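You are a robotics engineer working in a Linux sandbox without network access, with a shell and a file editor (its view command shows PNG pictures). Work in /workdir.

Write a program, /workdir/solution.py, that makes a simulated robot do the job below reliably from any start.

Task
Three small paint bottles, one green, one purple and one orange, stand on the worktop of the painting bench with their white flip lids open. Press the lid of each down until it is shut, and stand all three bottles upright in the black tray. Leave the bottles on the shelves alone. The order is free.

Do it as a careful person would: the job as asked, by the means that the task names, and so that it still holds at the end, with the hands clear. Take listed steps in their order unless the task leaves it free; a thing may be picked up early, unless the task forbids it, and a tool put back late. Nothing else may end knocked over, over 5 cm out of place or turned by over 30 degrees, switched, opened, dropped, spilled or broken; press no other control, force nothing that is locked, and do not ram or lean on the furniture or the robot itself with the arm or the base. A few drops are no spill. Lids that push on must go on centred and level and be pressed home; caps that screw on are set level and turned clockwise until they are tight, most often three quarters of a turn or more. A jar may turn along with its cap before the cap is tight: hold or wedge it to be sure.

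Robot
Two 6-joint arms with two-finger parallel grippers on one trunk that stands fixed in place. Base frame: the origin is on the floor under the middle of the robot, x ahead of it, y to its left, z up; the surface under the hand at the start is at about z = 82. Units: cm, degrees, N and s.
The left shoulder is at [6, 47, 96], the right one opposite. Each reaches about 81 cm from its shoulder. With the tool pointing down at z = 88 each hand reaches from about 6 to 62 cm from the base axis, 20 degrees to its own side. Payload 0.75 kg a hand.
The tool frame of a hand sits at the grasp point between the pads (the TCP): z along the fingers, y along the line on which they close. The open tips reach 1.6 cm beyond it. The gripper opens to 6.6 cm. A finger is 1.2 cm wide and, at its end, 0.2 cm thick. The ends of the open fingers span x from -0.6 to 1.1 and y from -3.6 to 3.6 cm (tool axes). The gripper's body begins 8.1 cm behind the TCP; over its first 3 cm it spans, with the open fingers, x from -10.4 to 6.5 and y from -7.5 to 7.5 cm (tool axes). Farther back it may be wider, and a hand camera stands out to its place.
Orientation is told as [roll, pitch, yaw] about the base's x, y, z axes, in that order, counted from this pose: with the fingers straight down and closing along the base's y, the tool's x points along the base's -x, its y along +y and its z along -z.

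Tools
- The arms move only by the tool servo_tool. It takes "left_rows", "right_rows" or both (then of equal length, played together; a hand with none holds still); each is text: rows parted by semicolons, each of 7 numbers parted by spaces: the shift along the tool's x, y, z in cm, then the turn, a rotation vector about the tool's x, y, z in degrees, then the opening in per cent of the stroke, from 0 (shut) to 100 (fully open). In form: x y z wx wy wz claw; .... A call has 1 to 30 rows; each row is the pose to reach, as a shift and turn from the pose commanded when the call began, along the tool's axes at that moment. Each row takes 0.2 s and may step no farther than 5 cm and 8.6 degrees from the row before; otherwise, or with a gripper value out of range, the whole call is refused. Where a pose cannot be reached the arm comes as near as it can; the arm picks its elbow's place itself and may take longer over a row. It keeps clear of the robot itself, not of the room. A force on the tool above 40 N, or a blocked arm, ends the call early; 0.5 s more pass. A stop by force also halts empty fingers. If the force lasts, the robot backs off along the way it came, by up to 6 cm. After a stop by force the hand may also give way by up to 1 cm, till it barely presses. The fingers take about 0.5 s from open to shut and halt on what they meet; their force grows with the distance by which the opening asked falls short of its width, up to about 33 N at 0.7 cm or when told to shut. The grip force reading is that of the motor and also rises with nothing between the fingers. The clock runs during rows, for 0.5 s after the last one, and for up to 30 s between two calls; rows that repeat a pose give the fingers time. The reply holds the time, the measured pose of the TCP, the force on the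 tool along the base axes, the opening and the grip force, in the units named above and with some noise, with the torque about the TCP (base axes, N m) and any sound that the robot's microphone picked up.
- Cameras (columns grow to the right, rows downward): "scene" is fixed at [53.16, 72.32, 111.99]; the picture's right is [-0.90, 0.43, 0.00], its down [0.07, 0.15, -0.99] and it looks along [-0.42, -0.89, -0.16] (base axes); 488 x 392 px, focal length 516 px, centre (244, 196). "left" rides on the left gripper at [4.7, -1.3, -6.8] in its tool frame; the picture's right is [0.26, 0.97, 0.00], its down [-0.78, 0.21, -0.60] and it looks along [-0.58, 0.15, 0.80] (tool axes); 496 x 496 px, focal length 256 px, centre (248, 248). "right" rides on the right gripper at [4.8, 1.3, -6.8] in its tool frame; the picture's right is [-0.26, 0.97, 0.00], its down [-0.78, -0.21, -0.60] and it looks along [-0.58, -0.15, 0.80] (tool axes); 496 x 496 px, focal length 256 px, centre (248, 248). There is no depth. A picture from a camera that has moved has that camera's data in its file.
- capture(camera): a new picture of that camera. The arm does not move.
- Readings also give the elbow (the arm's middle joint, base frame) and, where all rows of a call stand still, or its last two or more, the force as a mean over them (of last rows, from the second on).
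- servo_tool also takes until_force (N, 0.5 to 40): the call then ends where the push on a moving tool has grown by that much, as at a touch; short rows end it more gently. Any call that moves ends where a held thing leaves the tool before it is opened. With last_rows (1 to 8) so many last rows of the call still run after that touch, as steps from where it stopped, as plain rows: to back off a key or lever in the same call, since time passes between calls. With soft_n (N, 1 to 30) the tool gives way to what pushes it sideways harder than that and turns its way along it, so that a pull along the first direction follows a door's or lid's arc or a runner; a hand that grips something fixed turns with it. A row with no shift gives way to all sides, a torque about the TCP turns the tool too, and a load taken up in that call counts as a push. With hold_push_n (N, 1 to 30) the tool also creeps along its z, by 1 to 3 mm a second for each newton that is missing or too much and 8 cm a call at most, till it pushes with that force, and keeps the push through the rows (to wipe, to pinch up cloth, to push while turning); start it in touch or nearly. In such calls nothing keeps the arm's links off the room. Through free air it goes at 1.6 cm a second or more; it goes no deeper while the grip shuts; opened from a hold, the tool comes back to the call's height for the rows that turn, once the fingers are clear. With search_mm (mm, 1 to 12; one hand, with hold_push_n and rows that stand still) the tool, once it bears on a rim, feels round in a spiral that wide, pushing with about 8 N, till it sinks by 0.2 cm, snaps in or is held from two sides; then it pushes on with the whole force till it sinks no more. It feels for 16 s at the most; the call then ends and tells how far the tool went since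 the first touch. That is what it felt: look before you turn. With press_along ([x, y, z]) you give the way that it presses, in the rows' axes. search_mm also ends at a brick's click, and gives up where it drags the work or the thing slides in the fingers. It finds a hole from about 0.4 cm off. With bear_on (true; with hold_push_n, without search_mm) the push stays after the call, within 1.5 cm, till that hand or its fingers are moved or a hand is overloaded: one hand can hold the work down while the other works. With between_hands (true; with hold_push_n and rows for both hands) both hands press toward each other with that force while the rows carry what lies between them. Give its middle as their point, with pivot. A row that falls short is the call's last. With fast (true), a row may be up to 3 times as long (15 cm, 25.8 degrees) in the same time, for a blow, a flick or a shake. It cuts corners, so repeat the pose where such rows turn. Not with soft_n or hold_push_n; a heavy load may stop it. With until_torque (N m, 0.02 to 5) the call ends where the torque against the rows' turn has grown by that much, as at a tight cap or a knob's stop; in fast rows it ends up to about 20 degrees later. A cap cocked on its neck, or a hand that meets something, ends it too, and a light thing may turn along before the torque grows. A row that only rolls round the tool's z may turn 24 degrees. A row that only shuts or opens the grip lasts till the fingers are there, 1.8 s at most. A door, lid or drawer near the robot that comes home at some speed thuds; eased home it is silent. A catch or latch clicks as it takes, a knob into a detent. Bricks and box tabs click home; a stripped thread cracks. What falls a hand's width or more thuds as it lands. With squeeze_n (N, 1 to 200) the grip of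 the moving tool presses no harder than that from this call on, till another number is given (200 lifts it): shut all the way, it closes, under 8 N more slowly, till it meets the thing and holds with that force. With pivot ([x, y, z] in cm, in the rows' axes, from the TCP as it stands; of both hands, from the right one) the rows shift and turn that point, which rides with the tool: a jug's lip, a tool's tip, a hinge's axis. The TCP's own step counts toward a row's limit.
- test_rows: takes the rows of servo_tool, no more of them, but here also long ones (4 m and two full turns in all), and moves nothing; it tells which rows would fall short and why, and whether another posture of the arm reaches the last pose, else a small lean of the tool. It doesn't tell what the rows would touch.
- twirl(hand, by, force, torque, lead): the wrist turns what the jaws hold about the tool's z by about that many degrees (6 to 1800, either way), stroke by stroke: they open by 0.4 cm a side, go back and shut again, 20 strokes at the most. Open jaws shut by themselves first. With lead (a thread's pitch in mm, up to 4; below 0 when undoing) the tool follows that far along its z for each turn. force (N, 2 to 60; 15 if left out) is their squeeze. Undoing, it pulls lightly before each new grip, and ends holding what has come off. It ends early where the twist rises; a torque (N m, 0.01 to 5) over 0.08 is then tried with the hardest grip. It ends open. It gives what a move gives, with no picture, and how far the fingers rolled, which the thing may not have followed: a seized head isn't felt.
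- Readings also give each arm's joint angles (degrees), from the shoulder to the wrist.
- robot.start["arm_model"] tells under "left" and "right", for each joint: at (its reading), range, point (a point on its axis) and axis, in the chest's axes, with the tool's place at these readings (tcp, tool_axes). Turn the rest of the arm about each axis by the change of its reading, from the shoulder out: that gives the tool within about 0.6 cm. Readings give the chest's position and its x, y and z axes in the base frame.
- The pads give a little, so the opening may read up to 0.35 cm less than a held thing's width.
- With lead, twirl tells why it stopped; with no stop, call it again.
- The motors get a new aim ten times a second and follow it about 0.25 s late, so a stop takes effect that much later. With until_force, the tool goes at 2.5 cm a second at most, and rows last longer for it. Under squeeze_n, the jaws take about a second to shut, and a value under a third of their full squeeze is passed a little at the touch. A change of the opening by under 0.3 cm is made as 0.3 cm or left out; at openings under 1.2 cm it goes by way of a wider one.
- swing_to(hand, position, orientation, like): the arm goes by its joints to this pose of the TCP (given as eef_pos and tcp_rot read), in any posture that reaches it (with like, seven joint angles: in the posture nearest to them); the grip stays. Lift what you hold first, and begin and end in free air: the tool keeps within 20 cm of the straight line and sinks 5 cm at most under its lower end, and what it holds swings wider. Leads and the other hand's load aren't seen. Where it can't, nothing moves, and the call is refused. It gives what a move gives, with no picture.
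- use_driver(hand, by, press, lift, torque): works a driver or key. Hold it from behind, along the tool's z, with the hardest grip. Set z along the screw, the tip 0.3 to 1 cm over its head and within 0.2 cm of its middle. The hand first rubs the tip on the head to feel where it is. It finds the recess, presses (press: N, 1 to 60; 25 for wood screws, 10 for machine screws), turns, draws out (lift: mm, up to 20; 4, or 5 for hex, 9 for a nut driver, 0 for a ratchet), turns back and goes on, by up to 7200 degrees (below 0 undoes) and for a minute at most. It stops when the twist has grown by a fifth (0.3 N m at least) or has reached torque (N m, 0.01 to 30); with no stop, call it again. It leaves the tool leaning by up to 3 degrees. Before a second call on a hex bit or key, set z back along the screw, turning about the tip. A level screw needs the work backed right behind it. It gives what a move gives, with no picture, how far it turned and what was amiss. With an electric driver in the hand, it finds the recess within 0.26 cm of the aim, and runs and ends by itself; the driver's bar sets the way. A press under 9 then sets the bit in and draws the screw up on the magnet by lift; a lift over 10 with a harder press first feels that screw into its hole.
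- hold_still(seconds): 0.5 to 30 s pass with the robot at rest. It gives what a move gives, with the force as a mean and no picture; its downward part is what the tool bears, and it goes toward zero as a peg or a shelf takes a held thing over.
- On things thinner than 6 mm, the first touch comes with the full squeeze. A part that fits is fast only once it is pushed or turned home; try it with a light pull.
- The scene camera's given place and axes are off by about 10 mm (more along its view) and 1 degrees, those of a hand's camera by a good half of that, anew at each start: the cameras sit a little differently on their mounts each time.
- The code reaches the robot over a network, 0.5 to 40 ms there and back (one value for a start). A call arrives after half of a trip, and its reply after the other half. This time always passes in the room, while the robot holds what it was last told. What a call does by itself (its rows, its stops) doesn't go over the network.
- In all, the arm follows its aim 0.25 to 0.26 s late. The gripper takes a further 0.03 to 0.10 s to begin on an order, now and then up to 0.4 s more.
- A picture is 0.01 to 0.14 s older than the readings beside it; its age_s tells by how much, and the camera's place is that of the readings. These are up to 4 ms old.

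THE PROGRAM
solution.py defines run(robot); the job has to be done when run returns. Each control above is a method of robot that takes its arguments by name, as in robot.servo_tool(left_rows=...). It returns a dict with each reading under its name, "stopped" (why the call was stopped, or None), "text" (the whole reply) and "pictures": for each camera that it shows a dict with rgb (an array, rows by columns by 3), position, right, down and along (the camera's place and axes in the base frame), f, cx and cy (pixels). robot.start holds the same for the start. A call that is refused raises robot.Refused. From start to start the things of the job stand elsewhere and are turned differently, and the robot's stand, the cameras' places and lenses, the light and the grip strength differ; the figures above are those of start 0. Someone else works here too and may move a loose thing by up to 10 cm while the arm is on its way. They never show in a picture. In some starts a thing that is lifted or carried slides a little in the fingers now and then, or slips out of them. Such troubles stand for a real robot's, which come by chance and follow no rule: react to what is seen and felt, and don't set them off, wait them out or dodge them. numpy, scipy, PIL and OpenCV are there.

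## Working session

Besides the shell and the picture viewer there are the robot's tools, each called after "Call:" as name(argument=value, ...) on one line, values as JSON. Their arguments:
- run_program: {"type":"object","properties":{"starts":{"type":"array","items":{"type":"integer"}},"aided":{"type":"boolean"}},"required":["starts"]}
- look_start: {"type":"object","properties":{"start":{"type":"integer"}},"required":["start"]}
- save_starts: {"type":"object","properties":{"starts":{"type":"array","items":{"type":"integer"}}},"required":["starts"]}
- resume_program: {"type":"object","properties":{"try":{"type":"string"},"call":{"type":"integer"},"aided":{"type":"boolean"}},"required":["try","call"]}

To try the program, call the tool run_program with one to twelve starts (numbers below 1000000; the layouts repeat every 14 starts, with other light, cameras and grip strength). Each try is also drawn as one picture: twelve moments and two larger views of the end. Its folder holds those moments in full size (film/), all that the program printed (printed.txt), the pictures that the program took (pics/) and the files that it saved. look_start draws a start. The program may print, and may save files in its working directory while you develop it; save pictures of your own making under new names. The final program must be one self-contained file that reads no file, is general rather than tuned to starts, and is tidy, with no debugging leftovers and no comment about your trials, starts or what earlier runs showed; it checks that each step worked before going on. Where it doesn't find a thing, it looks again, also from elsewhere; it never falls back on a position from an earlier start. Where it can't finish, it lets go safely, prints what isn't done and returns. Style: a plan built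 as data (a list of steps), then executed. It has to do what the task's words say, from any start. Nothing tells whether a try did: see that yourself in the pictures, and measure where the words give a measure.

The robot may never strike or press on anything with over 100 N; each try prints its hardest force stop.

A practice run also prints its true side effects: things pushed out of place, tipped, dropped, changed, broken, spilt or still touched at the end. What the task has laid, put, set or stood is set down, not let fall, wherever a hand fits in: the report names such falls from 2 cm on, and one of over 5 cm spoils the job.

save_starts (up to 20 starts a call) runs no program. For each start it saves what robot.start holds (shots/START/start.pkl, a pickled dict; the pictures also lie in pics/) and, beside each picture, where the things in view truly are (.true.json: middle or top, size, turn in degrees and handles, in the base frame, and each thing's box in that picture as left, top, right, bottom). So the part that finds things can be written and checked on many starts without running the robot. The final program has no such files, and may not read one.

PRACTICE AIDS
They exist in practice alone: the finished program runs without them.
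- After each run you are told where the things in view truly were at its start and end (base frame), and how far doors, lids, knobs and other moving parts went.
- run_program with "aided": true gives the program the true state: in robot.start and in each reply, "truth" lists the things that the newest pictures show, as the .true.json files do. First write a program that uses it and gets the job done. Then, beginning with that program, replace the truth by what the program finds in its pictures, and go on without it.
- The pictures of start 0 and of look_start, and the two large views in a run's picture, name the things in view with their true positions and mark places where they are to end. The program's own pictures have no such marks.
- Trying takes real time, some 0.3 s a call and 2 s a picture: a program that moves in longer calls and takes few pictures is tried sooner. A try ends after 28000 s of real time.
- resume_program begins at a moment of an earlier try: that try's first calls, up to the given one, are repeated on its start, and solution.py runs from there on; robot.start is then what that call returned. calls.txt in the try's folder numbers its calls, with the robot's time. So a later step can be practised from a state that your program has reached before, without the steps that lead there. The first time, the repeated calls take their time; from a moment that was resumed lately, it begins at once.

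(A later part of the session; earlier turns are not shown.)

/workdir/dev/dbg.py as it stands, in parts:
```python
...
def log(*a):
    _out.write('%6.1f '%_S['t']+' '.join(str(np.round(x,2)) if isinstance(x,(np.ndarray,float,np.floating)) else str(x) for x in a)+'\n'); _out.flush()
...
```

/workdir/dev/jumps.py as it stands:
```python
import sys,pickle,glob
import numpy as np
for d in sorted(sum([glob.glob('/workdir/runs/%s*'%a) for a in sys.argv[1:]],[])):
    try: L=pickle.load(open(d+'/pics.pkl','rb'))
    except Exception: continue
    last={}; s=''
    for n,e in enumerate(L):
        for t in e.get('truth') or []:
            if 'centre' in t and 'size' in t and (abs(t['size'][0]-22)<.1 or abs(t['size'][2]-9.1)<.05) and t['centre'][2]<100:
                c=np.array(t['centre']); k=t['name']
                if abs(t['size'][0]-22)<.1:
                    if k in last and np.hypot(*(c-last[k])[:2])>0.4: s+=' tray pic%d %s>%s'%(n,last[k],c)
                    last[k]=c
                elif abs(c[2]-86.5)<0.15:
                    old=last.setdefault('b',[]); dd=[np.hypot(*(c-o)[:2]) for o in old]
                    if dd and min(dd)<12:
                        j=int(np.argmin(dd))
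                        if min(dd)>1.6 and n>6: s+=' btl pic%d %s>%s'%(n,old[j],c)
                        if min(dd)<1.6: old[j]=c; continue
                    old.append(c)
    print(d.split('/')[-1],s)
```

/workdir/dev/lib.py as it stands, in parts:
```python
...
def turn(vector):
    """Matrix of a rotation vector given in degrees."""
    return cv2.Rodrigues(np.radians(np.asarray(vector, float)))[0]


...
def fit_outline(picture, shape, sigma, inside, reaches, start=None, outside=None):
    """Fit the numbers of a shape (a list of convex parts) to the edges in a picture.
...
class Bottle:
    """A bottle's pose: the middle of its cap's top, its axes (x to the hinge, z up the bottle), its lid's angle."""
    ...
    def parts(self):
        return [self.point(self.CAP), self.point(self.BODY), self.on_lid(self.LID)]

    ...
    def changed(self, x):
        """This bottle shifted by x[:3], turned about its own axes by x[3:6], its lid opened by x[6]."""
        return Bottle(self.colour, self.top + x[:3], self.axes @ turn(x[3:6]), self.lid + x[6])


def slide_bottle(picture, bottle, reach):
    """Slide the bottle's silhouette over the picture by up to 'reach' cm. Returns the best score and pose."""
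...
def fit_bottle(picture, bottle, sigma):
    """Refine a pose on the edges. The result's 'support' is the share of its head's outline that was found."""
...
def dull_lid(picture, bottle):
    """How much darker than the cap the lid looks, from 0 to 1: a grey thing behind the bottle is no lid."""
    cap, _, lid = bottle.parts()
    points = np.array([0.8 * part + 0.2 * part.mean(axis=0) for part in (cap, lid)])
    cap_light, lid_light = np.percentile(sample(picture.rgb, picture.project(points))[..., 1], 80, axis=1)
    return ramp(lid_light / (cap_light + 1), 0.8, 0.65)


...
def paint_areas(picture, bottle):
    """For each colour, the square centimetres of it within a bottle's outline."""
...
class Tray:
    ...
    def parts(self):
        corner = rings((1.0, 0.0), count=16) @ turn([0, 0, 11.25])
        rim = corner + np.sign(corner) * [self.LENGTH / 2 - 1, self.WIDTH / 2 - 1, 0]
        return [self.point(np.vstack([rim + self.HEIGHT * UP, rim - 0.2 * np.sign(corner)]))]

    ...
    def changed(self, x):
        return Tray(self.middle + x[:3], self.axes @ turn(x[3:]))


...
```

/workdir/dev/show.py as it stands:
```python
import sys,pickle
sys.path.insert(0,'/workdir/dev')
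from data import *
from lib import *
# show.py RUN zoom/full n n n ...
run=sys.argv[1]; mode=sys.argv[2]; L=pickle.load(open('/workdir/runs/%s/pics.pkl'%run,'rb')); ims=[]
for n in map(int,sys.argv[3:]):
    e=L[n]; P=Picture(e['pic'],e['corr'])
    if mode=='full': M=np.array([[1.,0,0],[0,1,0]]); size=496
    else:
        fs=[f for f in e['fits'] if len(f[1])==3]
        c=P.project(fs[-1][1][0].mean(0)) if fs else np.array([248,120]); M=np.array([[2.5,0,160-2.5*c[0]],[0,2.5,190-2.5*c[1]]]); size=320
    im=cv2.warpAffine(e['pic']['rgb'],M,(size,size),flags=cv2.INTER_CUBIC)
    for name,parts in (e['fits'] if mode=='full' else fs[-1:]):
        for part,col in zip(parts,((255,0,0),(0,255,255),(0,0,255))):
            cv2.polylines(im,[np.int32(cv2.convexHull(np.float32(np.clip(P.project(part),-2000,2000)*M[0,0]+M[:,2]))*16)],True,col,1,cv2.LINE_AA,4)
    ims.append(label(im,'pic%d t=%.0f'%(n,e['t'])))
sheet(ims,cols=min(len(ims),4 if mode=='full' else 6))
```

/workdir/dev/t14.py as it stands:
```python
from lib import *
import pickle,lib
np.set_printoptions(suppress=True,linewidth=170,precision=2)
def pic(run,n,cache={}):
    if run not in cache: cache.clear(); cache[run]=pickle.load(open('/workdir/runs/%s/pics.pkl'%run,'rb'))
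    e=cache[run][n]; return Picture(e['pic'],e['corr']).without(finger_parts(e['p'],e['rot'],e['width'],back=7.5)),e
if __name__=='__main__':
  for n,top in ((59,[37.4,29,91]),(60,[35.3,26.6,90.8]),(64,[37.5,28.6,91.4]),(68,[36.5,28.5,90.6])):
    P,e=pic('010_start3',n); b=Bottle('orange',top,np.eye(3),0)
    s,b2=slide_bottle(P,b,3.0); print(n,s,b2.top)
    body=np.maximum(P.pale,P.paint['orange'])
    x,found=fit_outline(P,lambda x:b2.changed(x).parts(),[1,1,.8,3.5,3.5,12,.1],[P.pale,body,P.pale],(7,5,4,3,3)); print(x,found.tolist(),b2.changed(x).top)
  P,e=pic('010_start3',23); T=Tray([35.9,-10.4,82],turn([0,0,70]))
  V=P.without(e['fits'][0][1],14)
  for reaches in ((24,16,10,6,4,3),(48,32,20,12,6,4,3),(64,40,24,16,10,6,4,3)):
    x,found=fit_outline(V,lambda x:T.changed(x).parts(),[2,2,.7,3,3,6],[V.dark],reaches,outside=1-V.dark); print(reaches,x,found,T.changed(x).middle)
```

Call:
run_program(starts=[102,104,106,11,107,108,109,110], aided=true)

```text
start 102: the program ran to its end; ended at 378 s after 225 calls; force stops 0; side effects: none; picture: runs/014_start102/film.png
truly, at the start (base frame, cm): flip lid middle [42.8, 7.9, 92.4], turned to 100.0 degrees (shut 0.0, open 150.0); settled paint bottle middle [43.3, 6.0, 86.5], turned 16.0 degrees; block tray top [35.8, -14.9, 82.4], turned -117.0 degrees; flip lid middle [50.1, -41.9, 92.4], turned to 100.0 degrees (shut 0.0, open 150.0); settled paint bottle middle [49.9, -40.0, 86.5], turned -173.0 degrees; flip lid middle [37.4, 15.4, 92.4], turned to 100.0 degrees (shut 0.0, open 150.0); settled paint bottle middle [36.9, 13.5, 86.5], turned -14.0 degrees; soil block tray middle [35.8, -14.9, 83.2], turned -117.0 degrees; wide paint brush middle [53.8, -1.3, 83.1], turned 0.0 degrees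; blue paint jar middle [57.0, 15.0, 84.6], turned -90.0 degrees; wide paint brush middle [56.5, -1.5, 83.1], turned 0.0 degrees; ceramic brush rest middle [58.0, -0.5, 82.3], turned -90.0 degrees; yellow paint jar middle [57.0, 22.5, 84.6], turned -90.0 degrees; wide paint brush middle [59.2, -1.7, 83.1], turned 0.0 degrees; markers drawer middle [43.4, 5.0, 69.7], slid to 0.0 (shut 0.0, open 33.0); wide paint brush middle [61.9, -1.9, 83.1], turned 0.0 degrees
truly, at the end (base frame, cm): flip lid middle [37.2, -14.5, 92.0], turned to -0.0 degrees (shut 0.0, open 150.0); settled paint bottle middle [37.2, -14.5, 86.9], turned -10.0 degrees; block tray top [35.8, -14.9, 82.4], turned -117.0 degrees; flip lid middle [29.9, -18.8, 92.0], turned to -0.0 degrees (shut 0.0, open 150.0); settled paint bottle middle [30.0, -18.9, 86.9], turned -136.0 degrees; flip lid middle [36.1, -7.8, 92.0], turned to -0.0 degrees (shut 0.0, open 150.0); settled paint bottle middle [36.1, -7.8, 86.9], turned -28.0 degrees; river pebble middle [57.0, -46.9, 83.1], turned 104.0 degrees; copper plant tag middle [55.5, -57.0, 82.1], turned -84.0 degrees; banded clay pot middle [61.0, -35.0, 87.3], turned -91.0 degrees; soil block tray middle [35.8, -14.9, 83.2], turned -117.0 degrees; tags and pebbles drawer middle [43.4, -50.3, 69.7], slid to 0.0 (shut 0.0, open 33.0); copper plant tag middle [55.5, -66.0, 82.1], turned -88.0 degrees; medium clay pot middle [59.5, -21.0, 87.3], turned 148.0 degrees
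truly, parts that move: flip lid turns from 0 (shut) to 150 (open) degrees: 100 at the start, 100 to 100 on the way, 100 at the end; flip lid turns from 0 (shut) to 150 (open) degrees: 100 at the start, 100 to 100 on the way, 100 at the end; flip lid turns from 0 (shut) to 150 (open) degrees: 100 at the start, 71.8 to 100 on the way, 71.8 at the end; markers drawer slides from 0 (shut) to 330 (open) mm: 0 at the start, 0 to 0 on the way, 0 at the end; tags and pebbles drawer slides from 0 (shut) to 330 (open) mm: 0 at the start, 0 to 0 on the way, 0 at the end; brushes drawer slides from 0 (shut) to 330 (open) mm: 0 at the start, 0 to 0 on the way, 0 at the end; dryer switch turns from 0 (shut) to 44 (open) degrees: -0 at the start, -0 to -0 on the way, -0 at the end; banding wheel speed dial turns from 0 (shut) to 140 (open) degrees: 0 at the start, 0 to 0 on the way, 0 at the end

start 104: the program ran to its end; ended at 379 s after 235 calls; force stops 0; side effects: none; picture: runs/014_start104/film.png
truly, at the start (base frame, cm): flip lid middle [36.4, 24.4, 92.4], turned to 100.0 degrees (shut 0.0, open 150.0); settled paint bottle middle [36.4, 26.3, 86.5], turned 179.0 degrees; block tray top [37.5, -12.1, 82.4], turned 85.0 degrees; flip lid middle [45.4, -40.1, 92.4], turned to 100.0 degrees (shut 0.0, open 150.0); settled paint bottle middle [47.3, -39.8, 86.5], turned 100.0 degrees; flip lid middle [31.1, 5.3, 92.4], turned to 100.0 degrees (shut 0.0, open 150.0); settled paint bottle middle [29.4, 4.5, 86.5], turned -64.0 degrees; soil block tray middle [37.5, -12.1, 83.2], turned 85.0 degrees; medium clay pot middle [59.5, -16.0, 87.3], turned 148.0 degrees; wide paint brush middle [53.8, 3.7, 83.1], turned 0.0 degrees; banded clay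 pot middle [61.0, -30.0, 87.3], turned -91.0 degrees; blue paint jar middle [57.0, 20.0, 84.6], turned -90.0 degrees; wide paint brush middle [56.5, 3.5, 83.1], turned 0.0 degrees; ceramic brush rest middle [58.0, 4.5, 82.3], turned -90.0 degrees; wide paint brush middle [59.2, 3.3, 83.1], turned 0.0 degrees; yellow paint jar middle [57.0, 27.5, 84.6], turned -90.0 degrees
truly, at the end (base frame, cm): flip lid middle [34.6, -5.6, 92.0], turned to -0.0 degrees (shut 0.0, open 150.0); settled paint bottle middle [34.6, -5.7, 86.9], turned -164.0 degrees; block tray top [37.5, -12.1, 82.4], turned 85.0 degrees; flip lid middle [33.7, -18.2, 92.0], turned to -0.0 degrees (shut 0.0, open 150.0); settled paint bottle middle [33.6, -18.2, 86.9], turned 134.0 degrees; flip lid middle [39.7, -12.2, 92.0], turned to -0.0 degrees (shut 0.0, open 150.0); settled paint bottle middle [39.7, -12.2, 86.9], turned -88.0 degrees; river pebble middle [57.0, -41.9, 83.1], turned 104.0 degrees; copper plant tag middle [55.5, -52.0, 82.1], turned -84.0 degrees; red paint jar middle [57.0, 35.0, 84.6], turned -90.0 degrees; copper plant tag middle [55.5, -61.0, 82.1], turned -88.0 degrees; yellow paint jar middle [57.0, 27.5, 84.6], turned -90.0 degrees; banded clay pot middle [61.0, -30.0, 87.3], turned -91.0 degrees; tags and pebbles drawer middle [43.4, -45.3, 69.7], slid to 0.0 (shut 0.0, open 33.0); soil block tray middle [37.5, -12.1, 83.2], turned 85.0 degrees; blue paint jar middle [57.0, 20.0, 84.6], turned -90.0 degrees
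truly, parts that move: flip lid turns from 0 (shut) to 150 (open) degrees: 100 at the start, 100 to 100 on the way, 100 at the end; flip lid turns from 0 (shut) to 150 (open) degrees: 100 at the start, 100 to 100 on the way, 100 at the end; flip lid turns from 0 (shut) to 150 (open) degrees: 100 at the start, 100 to 100 on the way, 100 at the end; tags and pebbles drawer slides from 0 (shut) to 330 (open) mm: 0 at the start, 0 to 0 on the way, 0 at the end; markers drawer slides from 0 (shut) to 330 (open) mm: 0 at the start, 0 to 0 on the way, 0 at the end; flip lid turns from 0 (shut) to 150 (open) degrees: 100.4 at the start, 100.4 to 100.4 on the way, 100.4 at the end; flip lid turns from 0 (shut) to 150 (open) degrees: 71.5 at the start, 71.4 to 71.5 on the way, 71.4 at the end; flip lid turns from 0 (shut) to 150 (open) degrees: 72.5 at the start, 72.5 to 72.5 on the way, 72.5 at the end
put_in_tray: the green bottle has slid down to its cap

start 106: the program ran to its end; ended at 458 s after 270 calls; force stops 0; side effects: none; picture: runs/014_start106/film.png
truly, at the start (base frame, cm): flip lid middle [41.4, 17.3, 92.4], turned to 100.0 degrees (shut 0.0, open 150.0); settled paint bottle middle [40.8, 15.5, 86.5], turned -18.0 degrees; block tray top [35.4, -3.0, 82.4], turned 137.0 degrees; flip lid middle [43.0, -23.1, 92.4], turned to 100.0 degrees (shut 0.0, open 150.0); settled paint bottle middle [44.3, -24.5, 86.5], turned 43.0 degrees; flip lid middle [34.7, 29.6, 92.4], turned to 100.0 degrees (shut 0.0, open 150.0); settled paint bottle middle [36.2, 28.4, 86.5], turned 50.0 degrees; soil block tray middle [35.4, -3.0, 83.2], turned 137.0 degrees; blue paint jar middle [57.0, 20.0, 84.6], turned -90.0 degrees; wide paint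 brush middle [53.8, 3.7, 83.1], turned 0.0 degrees; yellow paint jar middle [57.0, 27.5, 84.6], turned -90.0 degrees; wide paint brush middle [56.5, 3.5, 83.1], turned 0.0 degrees; ceramic brush rest middle [58.0, 4.5, 82.3], turned -90.0 degrees; wide paint brush middle [59.2, 3.3, 83.1], turned 0.0 degrees; markers drawer middle [43.4, 10.0, 69.7], slid to 0.0 (shut 0.0, open 33.0); red paint jar middle [57.0, 35.0, 84.6], turned -90.0 degrees
truly, at the end (base frame, cm): flip lid middle [36.8, -2.2, 92.0], turned to -0.0 degrees (shut 0.0, open 150.0); settled paint bottle middle [36.8, -2.1, 86.9], turned -34.0 degrees; block tray top [35.4, -3.0, 82.4], turned 137.0 degrees; flip lid middle [27.8, 0.8, 92.0], turned to -0.0 degrees (shut 0.0, open 150.0); settled paint bottle middle [27.8, 0.8, 86.9], turned 75.0 degrees; flip lid middle [36.8, -9.9, 92.0], turned to -0.0 degrees (shut 0.0, open 150.0); settled paint bottle middle [36.8, -9.9, 86.9], turned -5.0 degrees; river pebble middle [57.0, -41.9, 83.1], turned 104.0 degrees; copper plant tag middle [55.5, -52.0, 82.1], turned -84.0 degrees; red paint jar middle [57.0, 35.0, 84.6], turned -90.0 degrees; copper plant tag middle [55.5, -61.0, 82.1], turned -88.0 degrees; banded clay pot middle [61.0, -30.0, 87.3], turned -91.0 degrees; yellow paint jar middle [57.0, 27.5, 84.6], turned -90.0 degrees; tags and pebbles drawer middle [43.4, -45.3, 69.7], slid to 0.0 (shut 0.0, open 33.0)
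truly, parts that move: flip lid turns from 0 (shut) to 150 (open) degrees: 100 at the start, 100 to 100 on the way, 100 at the end; flip lid turns from 0 (shut) to 150 (open) degrees: 100 at the start, 100 to 100 on the way, 100 at the end; flip lid turns from 0 (shut) to 150 (open) degrees: 100 at the start, 100 to 100 on the way, 100 at the end; markers drawer slides from 0 (shut) to 330 (open) mm: 0 at the start, 0 to 0 on the way, 0 at the end; tags and pebbles drawer slides from 0 (shut) to 330 (open) mm: 0 at the start, 0 to 0 on the way, 0 at the end; dryer switch turns from 0 (shut) to 44 (open) degrees: -0 at the start, -0 to -0 on the way, -0 at the end; flip lid turns from 0 (shut) to 150 (open) degrees: 71.3 at the start, 71.3 to 71.3 on the way, 71.3 at the end; flip lid turns from 0 (shut) to 150 (open) degrees: 74 at the start, 74 to 74 on the way, 74 at the end

start 11: the program ran to its end; ended at 339 s after 212 calls; force stops 0; side effects: none; picture: runs/014_start11/film.png
truly, at the start (base frame, cm): flip lid middle [47.7, 16.7, 92.4], turned to 100.0 degrees (shut 0.0, open 150.0); settled paint bottle middle [49.1, 15.4, 86.5], turned 45.0 degrees; block tray top [37.7, -1.7, 82.4], turned -97.0 degrees; flip lid middle [44.9, -19.7, 92.4], turned to 100.0 degrees (shut 0.0, open 150.0); settled paint bottle middle [43.1, -19.2, 86.5], turned -106.0 degrees; flip lid middle [33.6, 17.2, 92.4], turned to 100.0 degrees (shut 0.0, open 150.0); settled paint bottle middle [32.0, 16.1, 86.5], turned -54.0 degrees; soil block tray middle [37.7, -1.7, 83.2], turned -97.0 degrees; wooden name board middle [57.5, 74.0, 82.4], turned -87.0 degrees; wide paint brush middle [53.8, 3.7, 83.1], turned 0.0 degrees; brushes drawer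 middle [43.4, 65.3, 69.7], slid to 0.0 (shut 0.0, open 33.0); small clay saucer middle [59.5, 89.0, 83.1], turned 173.0 degrees; wide paint brush middle [56.5, 3.5, 83.1], turned 0.0 degrees; medium clay pot middle [59.5, -16.0, 87.3], turned 147.0 degrees; ceramic brush rest middle [58.0, 4.5, 82.3], turned -90.0 degrees; wide paint brush middle [59.2, 3.3, 83.1], turned 0.0 degrees
truly, at the end (base frame, cm): flip lid middle [35.7, 0.8, 92.0], turned to -0.0 degrees (shut 0.0, open 150.0); settled paint bottle middle [35.7, 0.8, 86.9], turned 67.0 degrees; block tray top [37.7, -1.7, 82.4], turned -97.0 degrees; flip lid middle [37.0, -8.2, 92.0], turned to -0.0 degrees (shut 0.0, open 150.0); settled paint bottle middle [37.0, -8.2, 86.9], turned -91.0 degrees; flip lid middle [41.8, 4.6, 92.0], turned to -0.0 degrees (shut 0.0, open 150.0); settled paint bottle middle [41.8, 4.6, 86.9], turned -62.0 degrees; river pebble middle [57.0, -41.9, 83.1], turned 104.0 degrees; copper plant tag middle [55.5, -52.0, 82.1], turned -84.0 degrees; red paint jar middle [57.0, 35.0, 84.6], turned -90.0 degrees; yellow paint jar middle [57.0, 27.5, 84.6], turned -90.0 degrees; copper plant tag middle [55.5, -61.0, 82.1], turned -88.0 degrees; banded clay pot middle [61.0, -30.0, 87.3], turned -91.0 degrees; tags and pebbles drawer middle [43.4, -45.3, 69.7], slid to 0.0 (shut 0.0, open 33.0); blue paint jar middle [57.0, 20.0, 84.6], turned -90.0 degrees
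truly, parts that move: flip lid turns from 0 (shut) to 150 (open) degrees: 100 at the start, 100 to 100 on the way, 100 at the end; flip lid turns from 0 (shut) to 150 (open) degrees: 100 at the start, 100 to 100 on the way, 100 at the end; flip lid turns from 0 (shut) to 150 (open) degrees: 100 at the start, 100 to 100 on the way, 100 at the end; brushes drawer slides from 0 (shut) to 330 (open) mm: 0 at the start, 0 to 0 on the way, 0 at the end; tags and pebbles drawer slides from 0 (shut) to 330 (open) mm: 0 at the start, 0 to 0 on the way, 0 at the end; markers drawer slides from 0 (shut) to 330 (open) mm: 0 at the start, 0 to 0 on the way, 0 at the end; flip lid turns from 0 (shut) to 150 (open) degrees: 100.1 at the start, 100.1 to 100.1 on the way, 100.1 at the end; flip lid turns from 0 (shut) to 150 (open) degrees: 71.3 at the start, 70.8 to 71.3 on the way, 70.8 at the end

start 107: the program ran to its end; ended at 343 s after 204 calls; force stops 0; side effects: none; picture: runs/014_start107/film.png
truly, at the start (base frame, cm): flip lid middle [35.6, 24.2, 92.4], turned to 100.0 degrees (shut 0.0, open 150.0); settled paint bottle middle [33.7, 23.9, 86.5], turned -82.0 degrees; block tray top [35.9, -6.1, 82.4], turned -118.0 degrees; flip lid middle [32.7, -35.2, 92.4], turned to 100.0 degrees (shut 0.0, open 150.0); settled paint bottle middle [34.5, -36.0, 86.5], turned 66.0 degrees; flip lid middle [41.6, 21.0, 92.4], turned to 100.0 degrees (shut 0.0, open 150.0); settled paint bottle middle [43.2, 22.1, 86.5], turned 125.0 degrees; soil block tray middle [35.9, -6.1, 83.2], turned -118.0 degrees; medium clay pot middle [59.5, -16.0, 87.3], turned 148.0 degrees; wide paint brush middle [53.8, 3.7, 83.1], turned 0.0 degrees; wide paint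 brush middle [56.5, 3.5, 83.1], turned 0.0 degrees; banded clay pot middle [61.0, -30.0, 87.3], turned -91.0 degrees; wide paint brush middle [59.2, 3.3, 83.1], turned 0.0 degrees; ceramic brush rest middle [58.0, 4.5, 82.3], turned -90.0 degrees; blue paint jar middle [57.0, 20.0, 84.6], turned -90.0 degrees; wide paint brush middle [61.9, 3.1, 83.1], turned 0.0 degrees
truly, at the end (base frame, cm): flip lid middle [35.7, 0.5, 92.0], turned to -0.0 degrees (shut 0.0, open 150.0); settled paint bottle middle [35.7, 0.5, 86.9], turned -104.0 degrees; block tray top [35.9, -6.1, 82.4], turned -118.0 degrees; flip lid middle [30.7, -11.1, 92.0], turned to -0.0 degrees (shut 0.0, open 150.0); settled paint bottle middle [30.7, -11.1, 86.9], turned 101.0 degrees; flip lid middle [37.9, -8.0, 92.0], turned to -0.0 degrees (shut 0.0, open 150.0); settled paint bottle middle [37.9, -8.1, 86.9], turned 163.0 degrees; river pebble middle [57.0, -41.9, 83.1], turned 104.0 degrees; copper plant tag middle [55.5, -52.0, 82.1], turned -84.0 degrees; red paint jar middle [57.0, 35.0, 84.6], turned -90.0 degrees; copper plant tag middle [55.5, -61.0, 82.1], turned -88.0 degrees; yellow paint jar middle [57.0, 27.5, 84.6], turned -90.0 degrees; banded clay pot middle [61.0, -30.0, 87.3], turned -91.0 degrees; tags and pebbles drawer middle [43.4, -45.3, 69.7], slid to 0.0 (shut 0.0, open 33.0); blue paint jar middle [57.0, 20.0, 84.6], turned -90.0 degrees
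truly, parts that move: flip lid turns from 0 (shut) to 150 (open) degrees: 100 at the start, 100 to 100 on the way, 100 at the end; flip lid turns from 0 (shut) to 150 (open) degrees: 100 at the start, 100 to 100 on the way, 100 at the end; flip lid turns from 0 (shut) to 150 (open) degrees: 100 at the start, 74.4 to 100.4 on the way, 74.4 at the end; tags and pebbles drawer slides from 0 (shut) to 330 (open) mm: 0 at the start, 0 to 0 on the way, 0 at the end; banding wheel speed dial turns from 0 (shut) to 140 (open) degrees: 0 at the start, 0 to 0 on the way, 0 at the end; markers drawer slides from 0 (shut) to 330 (open) mm: 0 at the start, 0 to 0 on the way, 0 at the end; flip lid turns from 0 (shut) to 150 (open) degrees: 42.3 at the start, -0 to 42.3 on the way, -0 at the end; flip lid turns from 0 (shut) to 150 (open) degrees: -0 at the start, -0 to -0 on the way, -0 at the end

start 108: the program ran to its end; ended at 370 s after 227 calls; force stops 0; side effects: none; picture: runs/014_start108/film.png
truly, at the start (base frame, cm): flip lid middle [38.3, 34.4, 92.4], turned to 100.0 degrees (shut 0.0, open 150.0); settled paint bottle middle [36.7, 33.3, 86.5], turned -56.0 degrees; block tray top [38.2, 1.1, 82.4], turned 76.0 degrees; flip lid middle [32.1, -32.1, 92.4], turned to 100.0 degrees (shut 0.0, open 150.0); settled paint bottle middle [33.0, -30.4, 86.5], turned 152.0 degrees; flip lid middle [32.6, 25.2, 92.4], turned to 100.0 degrees (shut 0.0, open 150.0); settled paint bottle middle [30.8, 25.8, 86.5], turned -110.0 degrees; soil block tray middle [38.2, 1.1, 83.2], turned 76.0 degrees; medium clay pot middle [59.5, -11.0, 87.3], turned 148.0 degrees; wide paint brush middle [53.8, 8.7, 83.1], turned 0.0 degrees; yellow paint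 jar middle [57.0, 32.5, 84.6], turned -90.0 degrees; red paint jar middle [57.0, 40.0, 84.6], turned -90.0 degrees; wide paint brush middle [56.5, 8.5, 83.1], turned 0.0 degrees; blue paint jar middle [57.0, 25.0, 84.6], turned -90.0 degrees; wide paint brush middle [59.2, 8.3, 83.1], turned 0.0 degrees; banded clay pot middle [61.0, -25.0, 87.3], turned -91.0 degrees
truly, at the end (base frame, cm): flip lid middle [41.8, 6.5, 92.0], turned to -0.0 degrees (shut 0.0, open 150.0); settled paint bottle middle [41.8, 6.5, 86.9], turned -78.0 degrees; block tray top [38.2, 1.1, 82.4], turned 77.0 degrees; flip lid middle [38.7, -6.2, 92.0], turned to -0.0 degrees (shut 0.0, open 150.0); settled paint bottle middle [38.7, -6.2, 86.9], turned 133.0 degrees; flip lid middle [34.8, 1.0, 92.0], turned to -0.0 degrees (shut 0.0, open 150.0); settled paint bottle middle [34.9, 1.0, 86.9], turned -127.0 degrees; red paint jar middle [57.0, 40.0, 84.6], turned -90.0 degrees; copper plant tag middle [55.5, -47.0, 82.1], turned -84.0 degrees; yellow paint jar middle [57.0, 32.5, 84.6], turned -90.0 degrees; river pebble middle [57.0, -36.9, 83.1], turned 104.0 degrees; copper plant tag middle [55.5, -56.0, 82.1], turned -88.0 degrees; blue paint jar middle [57.0, 25.0, 84.6], turned -90.0 degrees; tags and pebbles drawer middle [43.4, -40.3, 69.7], slid to 0.0 (shut 0.0, open 33.0); banded clay pot middle [61.0, -25.0, 87.3], turned -91.0 degrees; painted pebble middle [57.1, -68.1, 83.1], turned 131.0 degrees
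truly, parts that move: flip lid turns from 0 (shut) to 150 (open) degrees: 100 at the start, -0 to 100 on the way, -0 at the end; flip lid turns from 0 (shut) to 150 (open) degrees: 100 at the start, 72.6 to 100.1 on the way, 72.6 at the end; flip lid turns from 0 (shut) to 150 (open) degrees: 100 at the start, 100 to 100 on the way, 100 at the end; tags and pebbles drawer slides from 0 (shut) to 330 (open) mm: 0 at the start, 0 to 0 on the way, 0 at the end; markers drawer slides from 0 (shut) to 330 (open) mm: 0 at the start, 0 to 0 on the way, 0 at the end; flip lid turns from 0 (shut) to 150 (open) degrees: 100.1 at the start, -0 to 100.1 on the way, -0 at the end; flip lid turns from 0 (shut) to 150 (open) degrees: 71.5 at the start, 71.5 to 71.5 on the way, 71.5 at the end; flip lid turns from 0 (shut) to 150 (open) degrees: 40.5 at the start, 40.5 to 40.8 on the way, 40.8 at the end
put_in_tray: the purple bottle has slid down to its cap

start 109: the program ran to its end; ended at 362 s after 221 calls; force stops 0; side effects: none; picture: runs/014_start109/film.png
truly, at the start (base frame, cm): flip lid middle [47.7, 16.7, 92.4], turned to 100.0 degrees (shut 0.0, open 150.0); settled paint bottle middle [49.1, 15.4, 86.5], turned 45.0 degrees; block tray top [37.7, -1.7, 82.4], turned -97.0 degrees; flip lid middle [44.9, -19.7, 92.4], turned to 100.0 degrees (shut 0.0, open 150.0); settled paint bottle middle [43.1, -19.2, 86.5], turned -106.0 degrees; flip lid middle [33.6, 17.2, 92.4], turned to 100.0 degrees (shut 0.0, open 150.0); settled paint bottle middle [32.0, 16.1, 86.5], turned -54.0 degrees; soil block tray middle [37.7, -1.7, 83.2], turned -97.0 degrees; blue paint jar middle [57.0, 20.0, 84.6], turned -90.0 degrees; yellow paint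 jar middle [57.0, 27.5, 84.6], turned -90.0 degrees; red paint jar middle [57.0, 35.0, 84.6], turned -90.0 degrees; wide paint brush middle [53.8, 3.7, 83.1], turned 0.0 degrees; wide paint brush middle [56.5, 3.5, 83.1], turned 0.0 degrees; ceramic brush rest middle [58.0, 4.5, 82.3], turned -90.0 degrees; wide paint brush middle [59.2, 3.3, 83.1], turned 0.0 degrees; medium clay pot middle [59.5, -16.0, 87.3], turned 147.0 degrees
truly, at the end (base frame, cm): flip lid middle [42.4, 4.2, 92.0], turned to -0.0 degrees (shut 0.0, open 150.0); settled paint bottle middle [42.4, 4.2, 86.9], turned 15.0 degrees; block tray top [37.7, -1.7, 82.4], turned -97.0 degrees; flip lid middle [39.7, -8.6, 92.0], turned to -0.0 degrees (shut 0.0, open 150.0); settled paint bottle middle [39.7, -8.6, 86.9], turned -64.0 degrees; flip lid middle [36.0, -1.5, 92.0], turned to -0.0 degrees (shut 0.0, open 150.0); settled paint bottle middle [36.0, -1.5, 86.9], turned -63.0 degrees; river pebble middle [57.0, -41.9, 83.1], turned 104.0 degrees; copper plant tag middle [55.5, -52.0, 82.1], turned -84.0 degrees; red paint jar middle [57.0, 35.0, 84.6], turned -90.0 degrees; yellow paint jar middle [57.0, 27.5, 84.6], turned -90.0 degrees; copper plant tag middle [55.5, -61.0, 82.1], turned -88.0 degrees; banded clay pot middle [61.0, -30.0, 87.3], turned -91.0 degrees; tags and pebbles drawer middle [43.4, -45.3, 69.7], slid to 0.0 (shut 0.0, open 33.0); blue paint jar middle [57.0, 20.0, 84.6], turned -90.0 degrees
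truly, parts that move: flip lid turns from 0 (shut) to 150 (open) degrees: 100 at the start, 100 to 100 on the way, 100 at the end; flip lid turns from 0 (shut) to 150 (open) degrees: 100 at the start, 75 to 100 on the way, 75 at the end; flip lid turns from 0 (shut) to 150 (open) degrees: 100 at the start, 43.8 to 100 on the way, 43.8 at the end; tags and pebbles drawer slides from 0 (shut) to 330 (open) mm: 0 at the start, 0 to 0 on the way, 0 at the end; dryer switch turns from 0 (shut) to 44 (open) degrees: -0 at the start, -0 to -0 on the way, -0 at the end; markers drawer slides from 0 (shut) to 330 (open) mm: 0 at the start, 0 to 0 on the way, 0 at the end; flip lid turns from 0 (shut) to 150 (open) degrees: 100.8 at the start, 100.8 to 100.8 on the way, 100.8 at the end; flip lid turns from 0 (shut) to 150 (open) degrees: 72.5 at the start, 72.5 to 72.6 on the way, 72.6 at the end
shut_lid: the green bottle is not where it was

start 110: the program ran to its end; ended at 361 s after 219 calls; force stops 0; side effects: none; picture: runs/014_start110/film.png
truly, at the start (base frame, cm): flip lid middle [39.0, 16.6, 92.4], turned to 100.0 degrees (shut 0.0, open 150.0); settled paint bottle middle [38.8, 14.7, 86.5], turned -6.0 degrees; block tray top [34.5, -10.1, 82.4], turned -53.0 degrees; flip lid middle [39.9, -30.5, 92.4], turned to 100.0 degrees (shut 0.0, open 150.0); settled paint bottle middle [38.9, -32.1, 86.5], turned -32.0 degrees; flip lid middle [39.5, 22.8, 92.4], turned to 100.0 degrees (shut 0.0, open 150.0); settled paint bottle middle [37.7, 22.1, 86.5], turned -69.0 degrees; soil block tray middle [34.5, -10.1, 83.2], turned -53.0 degrees; medium clay pot middle [59.5, -16.0, 87.3], turned 148.0 degrees; wide paint brush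 middle [53.8, 3.7, 83.1], turned 0.0 degrees; wide paint brush middle [56.5, 3.5, 83.1], turned 0.0 degrees; wide paint brush middle [59.2, 3.3, 83.1], turned 0.0 degrees; ceramic brush rest middle [58.0, 4.5, 82.3], turned -90.0 degrees; wide paint brush middle [61.9, 3.1, 83.1], turned 0.0 degrees; banded clay pot middle [61.0, -30.0, 87.3], turned -91.0 degrees; blue paint jar middle [57.0, 20.0, 84.6], turned -90.0 degrees
truly, at the end (base frame, cm): flip lid middle [35.0, -5.5, 92.0], turned to -0.0 degrees (shut 0.0, open 150.0); settled paint bottle middle [35.0, -5.5, 86.9], turned -131.0 degrees; block tray top [34.5, -10.1, 82.4], turned -53.0 degrees; flip lid middle [38.0, -14.9, 92.0], turned to -0.0 degrees (shut 0.0, open 150.0); settled paint bottle middle [38.0, -14.8, 86.9], turned -13.0 degrees; flip lid middle [29.0, -6.3, 92.0], turned to -0.0 degrees (shut 0.0, open 150.0); settled paint bottle middle [29.0, -6.3, 86.9], turned -53.0 degrees; river pebble middle [57.0, -41.9, 83.1], turned 104.0 degrees; copper plant tag middle [55.5, -52.0, 82.1], turned -84.0 degrees; copper plant tag middle [55.5, -61.0, 82.1], turned -88.0 degrees; banded clay pot middle [61.0, -30.0, 87.3], turned -91.0 degrees; tags and pebbles drawer middle [43.4, -45.3, 69.7], slid to 0.0 (shut 0.0, open 33.0); blue paint jar middle [57.0, 20.0, 84.6], turned -90.0 degrees; soil block tray middle [34.5, -10.1, 83.2], turned -53.0 degrees
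truly, parts that move: flip lid turns from 0 (shut) to 150 (open) degrees: 100 at the start, 100 to 100 on the way, 100 at the end; flip lid turns from 0 (shut) to 150 (open) degrees: 100 at the start, 100 to 100 on the way, 100 at the end; flip lid turns from 0 (shut) to 150 (open) degrees: 100 at the start, 100 to 100 on the way, 100 at the end; tags and pebbles drawer slides from 0 (shut) to 330 (open) mm: 0 at the start, 0 to 0 on the way, 0 at the end; dryer switch turns from 0 (shut) to 44 (open) degrees: -0 at the start, -0 to -0 on the way, -0 at the end; flip lid turns from 0 (shut) to 150 (open) degrees: 100.6 at the start, 100.6 to 100.6 on the way, 100.6 at the end; flip lid turns from 0 (shut) to 150 (open) degrees: 71 at the start, 71 to 71 on the way, 71 at the end; flip lid turns from 0 (shut) to 150 (open) degrees: 71.1 at the start, -0 to 71.1 on the way, -0 at the end
```

```bash
cd /workdir/dev; cat > chk.sh <<'E'
#!/bin/bash
# short report of a run with logs
cd /workdir/dev; python folds.py $1 | awk '{ if ($0 !~ /tilt [0-4]>0/) print }' | cut -c1-150; python carries.py $1 | sed -E 's/ \[[^]]*\]//g' | cut -c1-200; python jumps.py $1 | awk 'NF>1'; grep -H '!!' ../runs/$1*/log.txt | grep 'put_in\|shut_lid\|make_ready\|confirm\|find_th' | sed 's/.*runs.//;s/.log.txt//'
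E
chmod +x chk.sh; ./chk.sh 014
```

```text
start107 ora  (left ([0 0 0] 29.2)
start107 ora  (left ([ 0 10 0] 26.0)
start109 pur  (right ([0 5 0] 28.4)
start109 gre  (left ([180 35 0] 28.5)
014_start102 r gre yaw55 lean30 | z4.9 d2.0 t0 m0.92 | z3.8 d1.9 t1 m0.95 | z3.8 d1.9 t1 m0.96 |
014_start102 l ora yaw-48 lean25 | z4.5 d1.5 t0 m0.96 | z4.1 d1.5 t0 m0.97 | z4.4 d1.5 t1 m0.98 | z4.5 d1.4 t1 m0.98 |
014_start102 r pur yaw10 lean10 | z4.4 d1.3 t0 m0.97 | z4.2 d1.3 t1 m0.96 | z4.2 d1.3 t1 m0.95 | z3.8 d1.3 t1 m0.96 | z4.3 d1.4 t1 m0.96 |
014_start104 r ora yaw66 lean10 | z2.1 d3.3 t0 m0.97 | z4.8 d3.3 t1 m0.95 | z4.6 d3.4 t1 m0.95 |
014_start104 r pur yaw10 lean10 | z4.2 d1.2 t0 m0.97 | z4.2 d1.3 t2 m0.96 | z4.1 d1.2 t4 m0.94 |
014_start104 l gre yaw-35 lean20 | z0.1 d1.3 t0 m0.82 | !! the green bottle has slid down to its cap z0.1 d1.3 t0 m0.82 |
014_start104 l gre yaw-79 lean20 | z4.2 d1.5 t1 m0.94 | z4.2 d1.5 t2 m0.93 | z4.2 d1.5 t3 m0.94 | z4.4 d1.5 t4 m0.96 |
014_start106 l gre yaw-43 lean15 | z4.2 d1.7 t0 m0.95 | z4.0 d1.6 t0 m0.95 | z4.1 d1.8 t2 m0.94 |
014_start106 r pur yaw30 lean10 | z4.5 d1.3 t0 m0.97 | z4.3 d1.4 t1 m0.96 | z4.0 d1.4 t1 m0.95 | z4.0 d1.6 t1 m0.95 |
014_start106 l ora yaw-32 lean10 | z4.3 d1.5 t1 m0.97 | z4.2 d1.4 t1 m0.97 |
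014_start106 r ora yaw64 lean40 | z5.0 d1.8 t1 m0.92 | z4.2 d1.5 t1 m0.91 | z4.3 d1.5 t1 m0.91 | z3.9 d1.5 t1 m0.93 |
014_start107 l ora yaw-94 lean30 | z4.3 d2.1 t0 m0.94 | z3.7 d2.1 t1 m0.94 | z3.8 d2.1 t2 m0.96 | z4.0 d2.0 t3 m0.96 |
014_start107 l gre yaw-41 lean10 | z4.4 d1.5 t0 m0.97 | z4.0 d1.5 t1 m0.96 | z4.4 d1.6 t2 m0.97 |
014_start107 r pur yaw21 lean10 | z4.3 d1.4 t0 m0.95 | z4.3 d1.4 t0 m0.95 | z4.4 d1.3 t1 m0.94 |
014_start108 l ora yaw-42 lean10 | z4.2 d1.3 t0 m0.97 | z4.3 d1.3 t0 m0.98 | z4.4 d1.3 t1 m0.98 |
014_start108 r pur yaw30 lean10 | z0.0 d1.3 t0 m0.83 | !! the purple bottle has slid down to its cap z0.0 d1.3 t0 m0.83 |
014_start108 r pur yaw62 lean10 | z4.4 d1.1 t0 m0.97 | z4.3 d1.1 t2 m0.97 | z4.5 d1.1 t3 m0.97 |
014_start108 l gre yaw-25 lean10 | z4.3 d1.3 t0 m0.98 | z4.3 d1.3 t1 m0.98 | z4.4 d1.3 t1 m0.96 |
014_start109 l ora yaw-50 lean15 | z4.3 d1.5 t0 m0.96 | z4.3 d1.5 t1 m0.95 | z4.4 d1.4 t2 m0.97 |
014_start109 r pur yaw37 lean10 | z4.3 d1.4 t0 m0.97 | z4.2 d1.4 t1 m0.95 |
014_start109 l gre yaw-21 lean10 | z4.3 d1.3 t0 m0.96 | z4.3 d1.2 t1 m0.95 |
014_start11 l ora yaw-49 lean10 | z2.1 d3.8 t2 m0.94 | z4.2 d3.9 t2 m0.94 | z4.2 d3.9 t3 m0.94 |
014_start11 r pur yaw37 lean10 | z4.4 d1.4 t0 m0.96 | z3.9 d1.6 t1 m0.97 |
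014_start11 l gre yaw-36 lean10 | z4.5 d1.3 t0 m0.97 | z3.9 d1.6 t2 m0.95 | z4.2 d1.6 t2 m0.96 |
014_start110 r pur yaw25 lean10 | z4.2 d1.6 t0 m0.96 | z4.0 d1.6 t0 m0.96 | z3.9 d1.7 t1 m0.96 |
014_start110 l gre yaw62 lean20 | z4.2 d1.7 t0 m0.94 | z4.0 d1.7 t2 m0.9 | z4.2 d1.5 t5 m0.94 | z4.6 d1.2 t6 m0.93 |
014_start110 l ora yaw-38 lean20 | z4.4 d1.2 t1 m0.98 | z4.2 d1.3 t1 m0.97 | z4.2 d1.5 t2 m0.97 | z4.2 d1.6 t1 m0.98 |
014_start106  btl pic64 [41.1 15.6 86.6]>[36.2 16.5 86.5]
014_start104: 305.0 !! put_in_tray the green bottle has slid down to its cap
014_start108: 194.6 !! put_in_tray the purple bottle has slid down to its cap
014_start109: 232.4 !! shut_lid the green bottle is not where it was
```

```bash
cd /workdir/dev; v(){ grep -v 'find_' ../runs/$1/log.txt | grep -v '   \. ' | cut -c1-150 | awk -v a=$2 -v b=$3 '$1>=a && $1<=b'; }; v 014_start107 14 75; echo; v 014_start109 112 128; echo; v 014_start109 222 252
```

```text
  14.3    calibrate right -> True 0.2s
  22.6    record_tray  pic5 <tray [35.7 -6.2 80.8] 64 s0.89> -> None 0.0s
  22.6 >> make_ready  orange
  22.6 >> inspect  orange
  29.4    track  pic6 orange 3.0 -> <orange [43.3 21.5 91.3] h-141 lid100 tilt0> 0.7s
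  29.4 >> shut_lid  orange
  29.4 >> fold  <orange [43.3 21.5 91.3] h-141 lid100 tilt0>
  29.4    fold  <orange [43.3 21.5 91.3] h-141 lid100 tilt0> -> (left ([0 0 0] 29.2)) 0.0s
  35.2    track  pic7 orange 3.0 -> <orange [43.  21.6 91.8] h-142 lid120 tilt0> 1.0s
  35.2 >> fold  <orange [43.  21.6 91.8] h-142 lid120 tilt0>
  35.2    fold  <orange [43.  21.6 91.8] h-142 lid120 tilt0> -> (left ([ 0 10  0] 26.0)) 0.1s
  37.9    track  pic8 orange 3.0 -> <orange [42.7 21.5 91.5] h-142 lid94 tilt0> 0.7s
  37.9 >> fold  <orange [42.7 21.5 91.5] h-142 lid94 tilt0>
  37.9    fold  <orange [42.7 21.5 91.5] h-142 lid94 tilt0> -> (left ([ 0 10  0] 26.2)) 0.1s
  40.0    track  pic9 orange 3.0 -> <orange [42.7 21.5 91.5] h-142 lid94 tilt0> 0.7s
  42.7    track  pic10 orange 3.0 -> <orange [42.4 21.6 91. ] h-142 lid100 tilt0> 1.1s
  45.5    track  pic11 orange 1.5 -> <orange [42.5 21.8 90.9] h-142 lid99 tilt0> 0.0s
  55.2 >> fold  <orange [42.5 21.8 90.9] h-142 lid73 tilt0>
  55.2    fold  <orange [42.5 21.8 90.9] h-142 lid73 tilt0> -> (left ([ 0 -5  0] 31.0)) 0.1s
  57.1    track  pic12 orange 3.0 -> <orange [43.  21.6 91.7] h-141 lid73 tilt0> 0.8s
  60.2    track  pic13 orange 3.0 -> <orange [42.5 21.4 91.2] h-141 lid73 tilt0> 0.8s
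  63.6    track  pic14 orange 1.5 -> <orange [42.7 21.7 91.2] h-141 lid74 tilt0> 0.0s
  73.0 >> press  <orange [42.7 21.7 91.2] h-141 lid43 tilt0>
  73.0    press  <orange [42.7 21.7 91.2] h-141 lid43 tilt0> -> (left R(yaw-50 lean0)) 0.0s

 119.9 >> confirm  orange
 119.9 >> inspect  orange

 226.1    track  pic39 green 3.0 -> <green [49.7 15.1 91.1] h133 lid99 tilt0> 0.7s
 226.1 >> shut_lid  green
 226.1 >> fold  <green [49.7 15.1 91.1] h133 lid99 tilt0>
 226.1    fold  <green [49.7 15.1 91.1] h133 lid99 tilt0> -> (left ([180  35   0] 28.5)) 0.1s
 229.1    track  pic40 green 3.0 -> <green [49.6 15.  91.1] h134 lid102 tilt0> 0.7s
 232.4    track  pic41 green 3.0 -> None 0.8s
 232.4 !! fold the green bottle is not where it was
 232.4 !! shut_lid the green bottle is not where it was
 232.4 >> recover 
 238.4 >> make_ready  green
 238.4 >> inspect  green
 242.6    track  pic44 green 3.0 -> <green [50.  15.4 91.2] h133 lid100 tilt0> 0.7s
 242.6 >> shut_lid  green
 242.6 >> fold  <green [50.  15.4 91.2] h133 lid100 tilt0>
 242.6    fold  <green [50.  15.4 91.2] h133 lid100 tilt0> -> (left ([ 0 40  0] 28.8)) 0.1s
 248.9    track  pic45 green 3.0 -> <green [49.  15.8 90.9] h134 lid100 tilt0> 0.8s
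```

```bash
cd /workdir/dev; grep -A3 '>> fold  <purple' ../runs/014_start109/log.txt | grep -v '   \. ' | cut -c1-150 | head -8; python show.py 014_start107 zoom 7 8 9 10; cp ../view/a.png /tmp/a1.png; python show.py 014_start109 zoom 40 41; python -c "
import cv2,numpy as np
cv2.imwrite('/workdir/view/a.png',np.hstack([cv2.imread('/tmp/a1.png'),cv2.imread('/workdir/view/a.png')]))"; cat > t18.py <<'E'
from t14 import *
for run,n,top,h,lid in (('014_start109',41,[49.6,15,91.1],134,100),):
    P,e=pic(run,n); b=Bottle('green',top,turn([0,0,h]),lid)
    s,b2=slide_bottle(P,b,3); print(n,s,b2.top,dull_lid(P,b2))
    body=np.maximum(P.pale,P.paint['green']); sg=[1,1,.8,3.5,3.5,12,8]
    x,found=fit_outline(P,lambda x:b2.changed(x).parts(),sg,[P.pale,body,P.pale],(7,5,4,3,3)); f=fit_bottle(P,b2,sg); print(x,found.round().tolist(),b2.changed(x).top,f.support,f.merit,paint_areas(P,f))
E
python t18.py
```

```text
 132.5 >> fold  <purple [ 43.3 -19.   91.3] h-15 lid99 tilt0>
 132.5    fold  <purple [ 43.3 -19.   91.3] h-15 lid99 tilt0> -> (right ([0 5 0] 28.4)) 0.0s
 137.2    track  pic24 purple 3.0 -> <purple [ 43.6 -19.2  91.6] h-17 lid122 tilt0> 1.4s
 137.2 >> fold  <purple [ 43.6 -19.2  91.6] h-17 lid122 tilt0>
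 137.2    fold  <purple [ 43.6 -19.2  91.6] h-17 lid122 tilt0> -> (right ([0 5 0] 26.7)) 0.0s
 140.1    track  pic25 purple 3.0 -> <purple [ 43.6 -19.2  91.6] h-17 lid119 tilt0> 1.1s
--
 157.7 >> fold  <purple [ 43.6 -19.4  91.1] h-16 lid72 tilt0>
41 13.346176 [49.66 14.34 91.17] 0.0
[-0.4   0.48  0.01 -2.26 -1.04 -0.22 -5.44] [[0.0, 0.0], [102.0, 53.0], [47.0, 27.0]] [49.26 14.82 91.18] 0.5497309786328191 1.4228596598253604 {'green': np.float64(11.367566313115635), 'orange': np.float64(0.0), 'purple': np.float64(0.0)}
```

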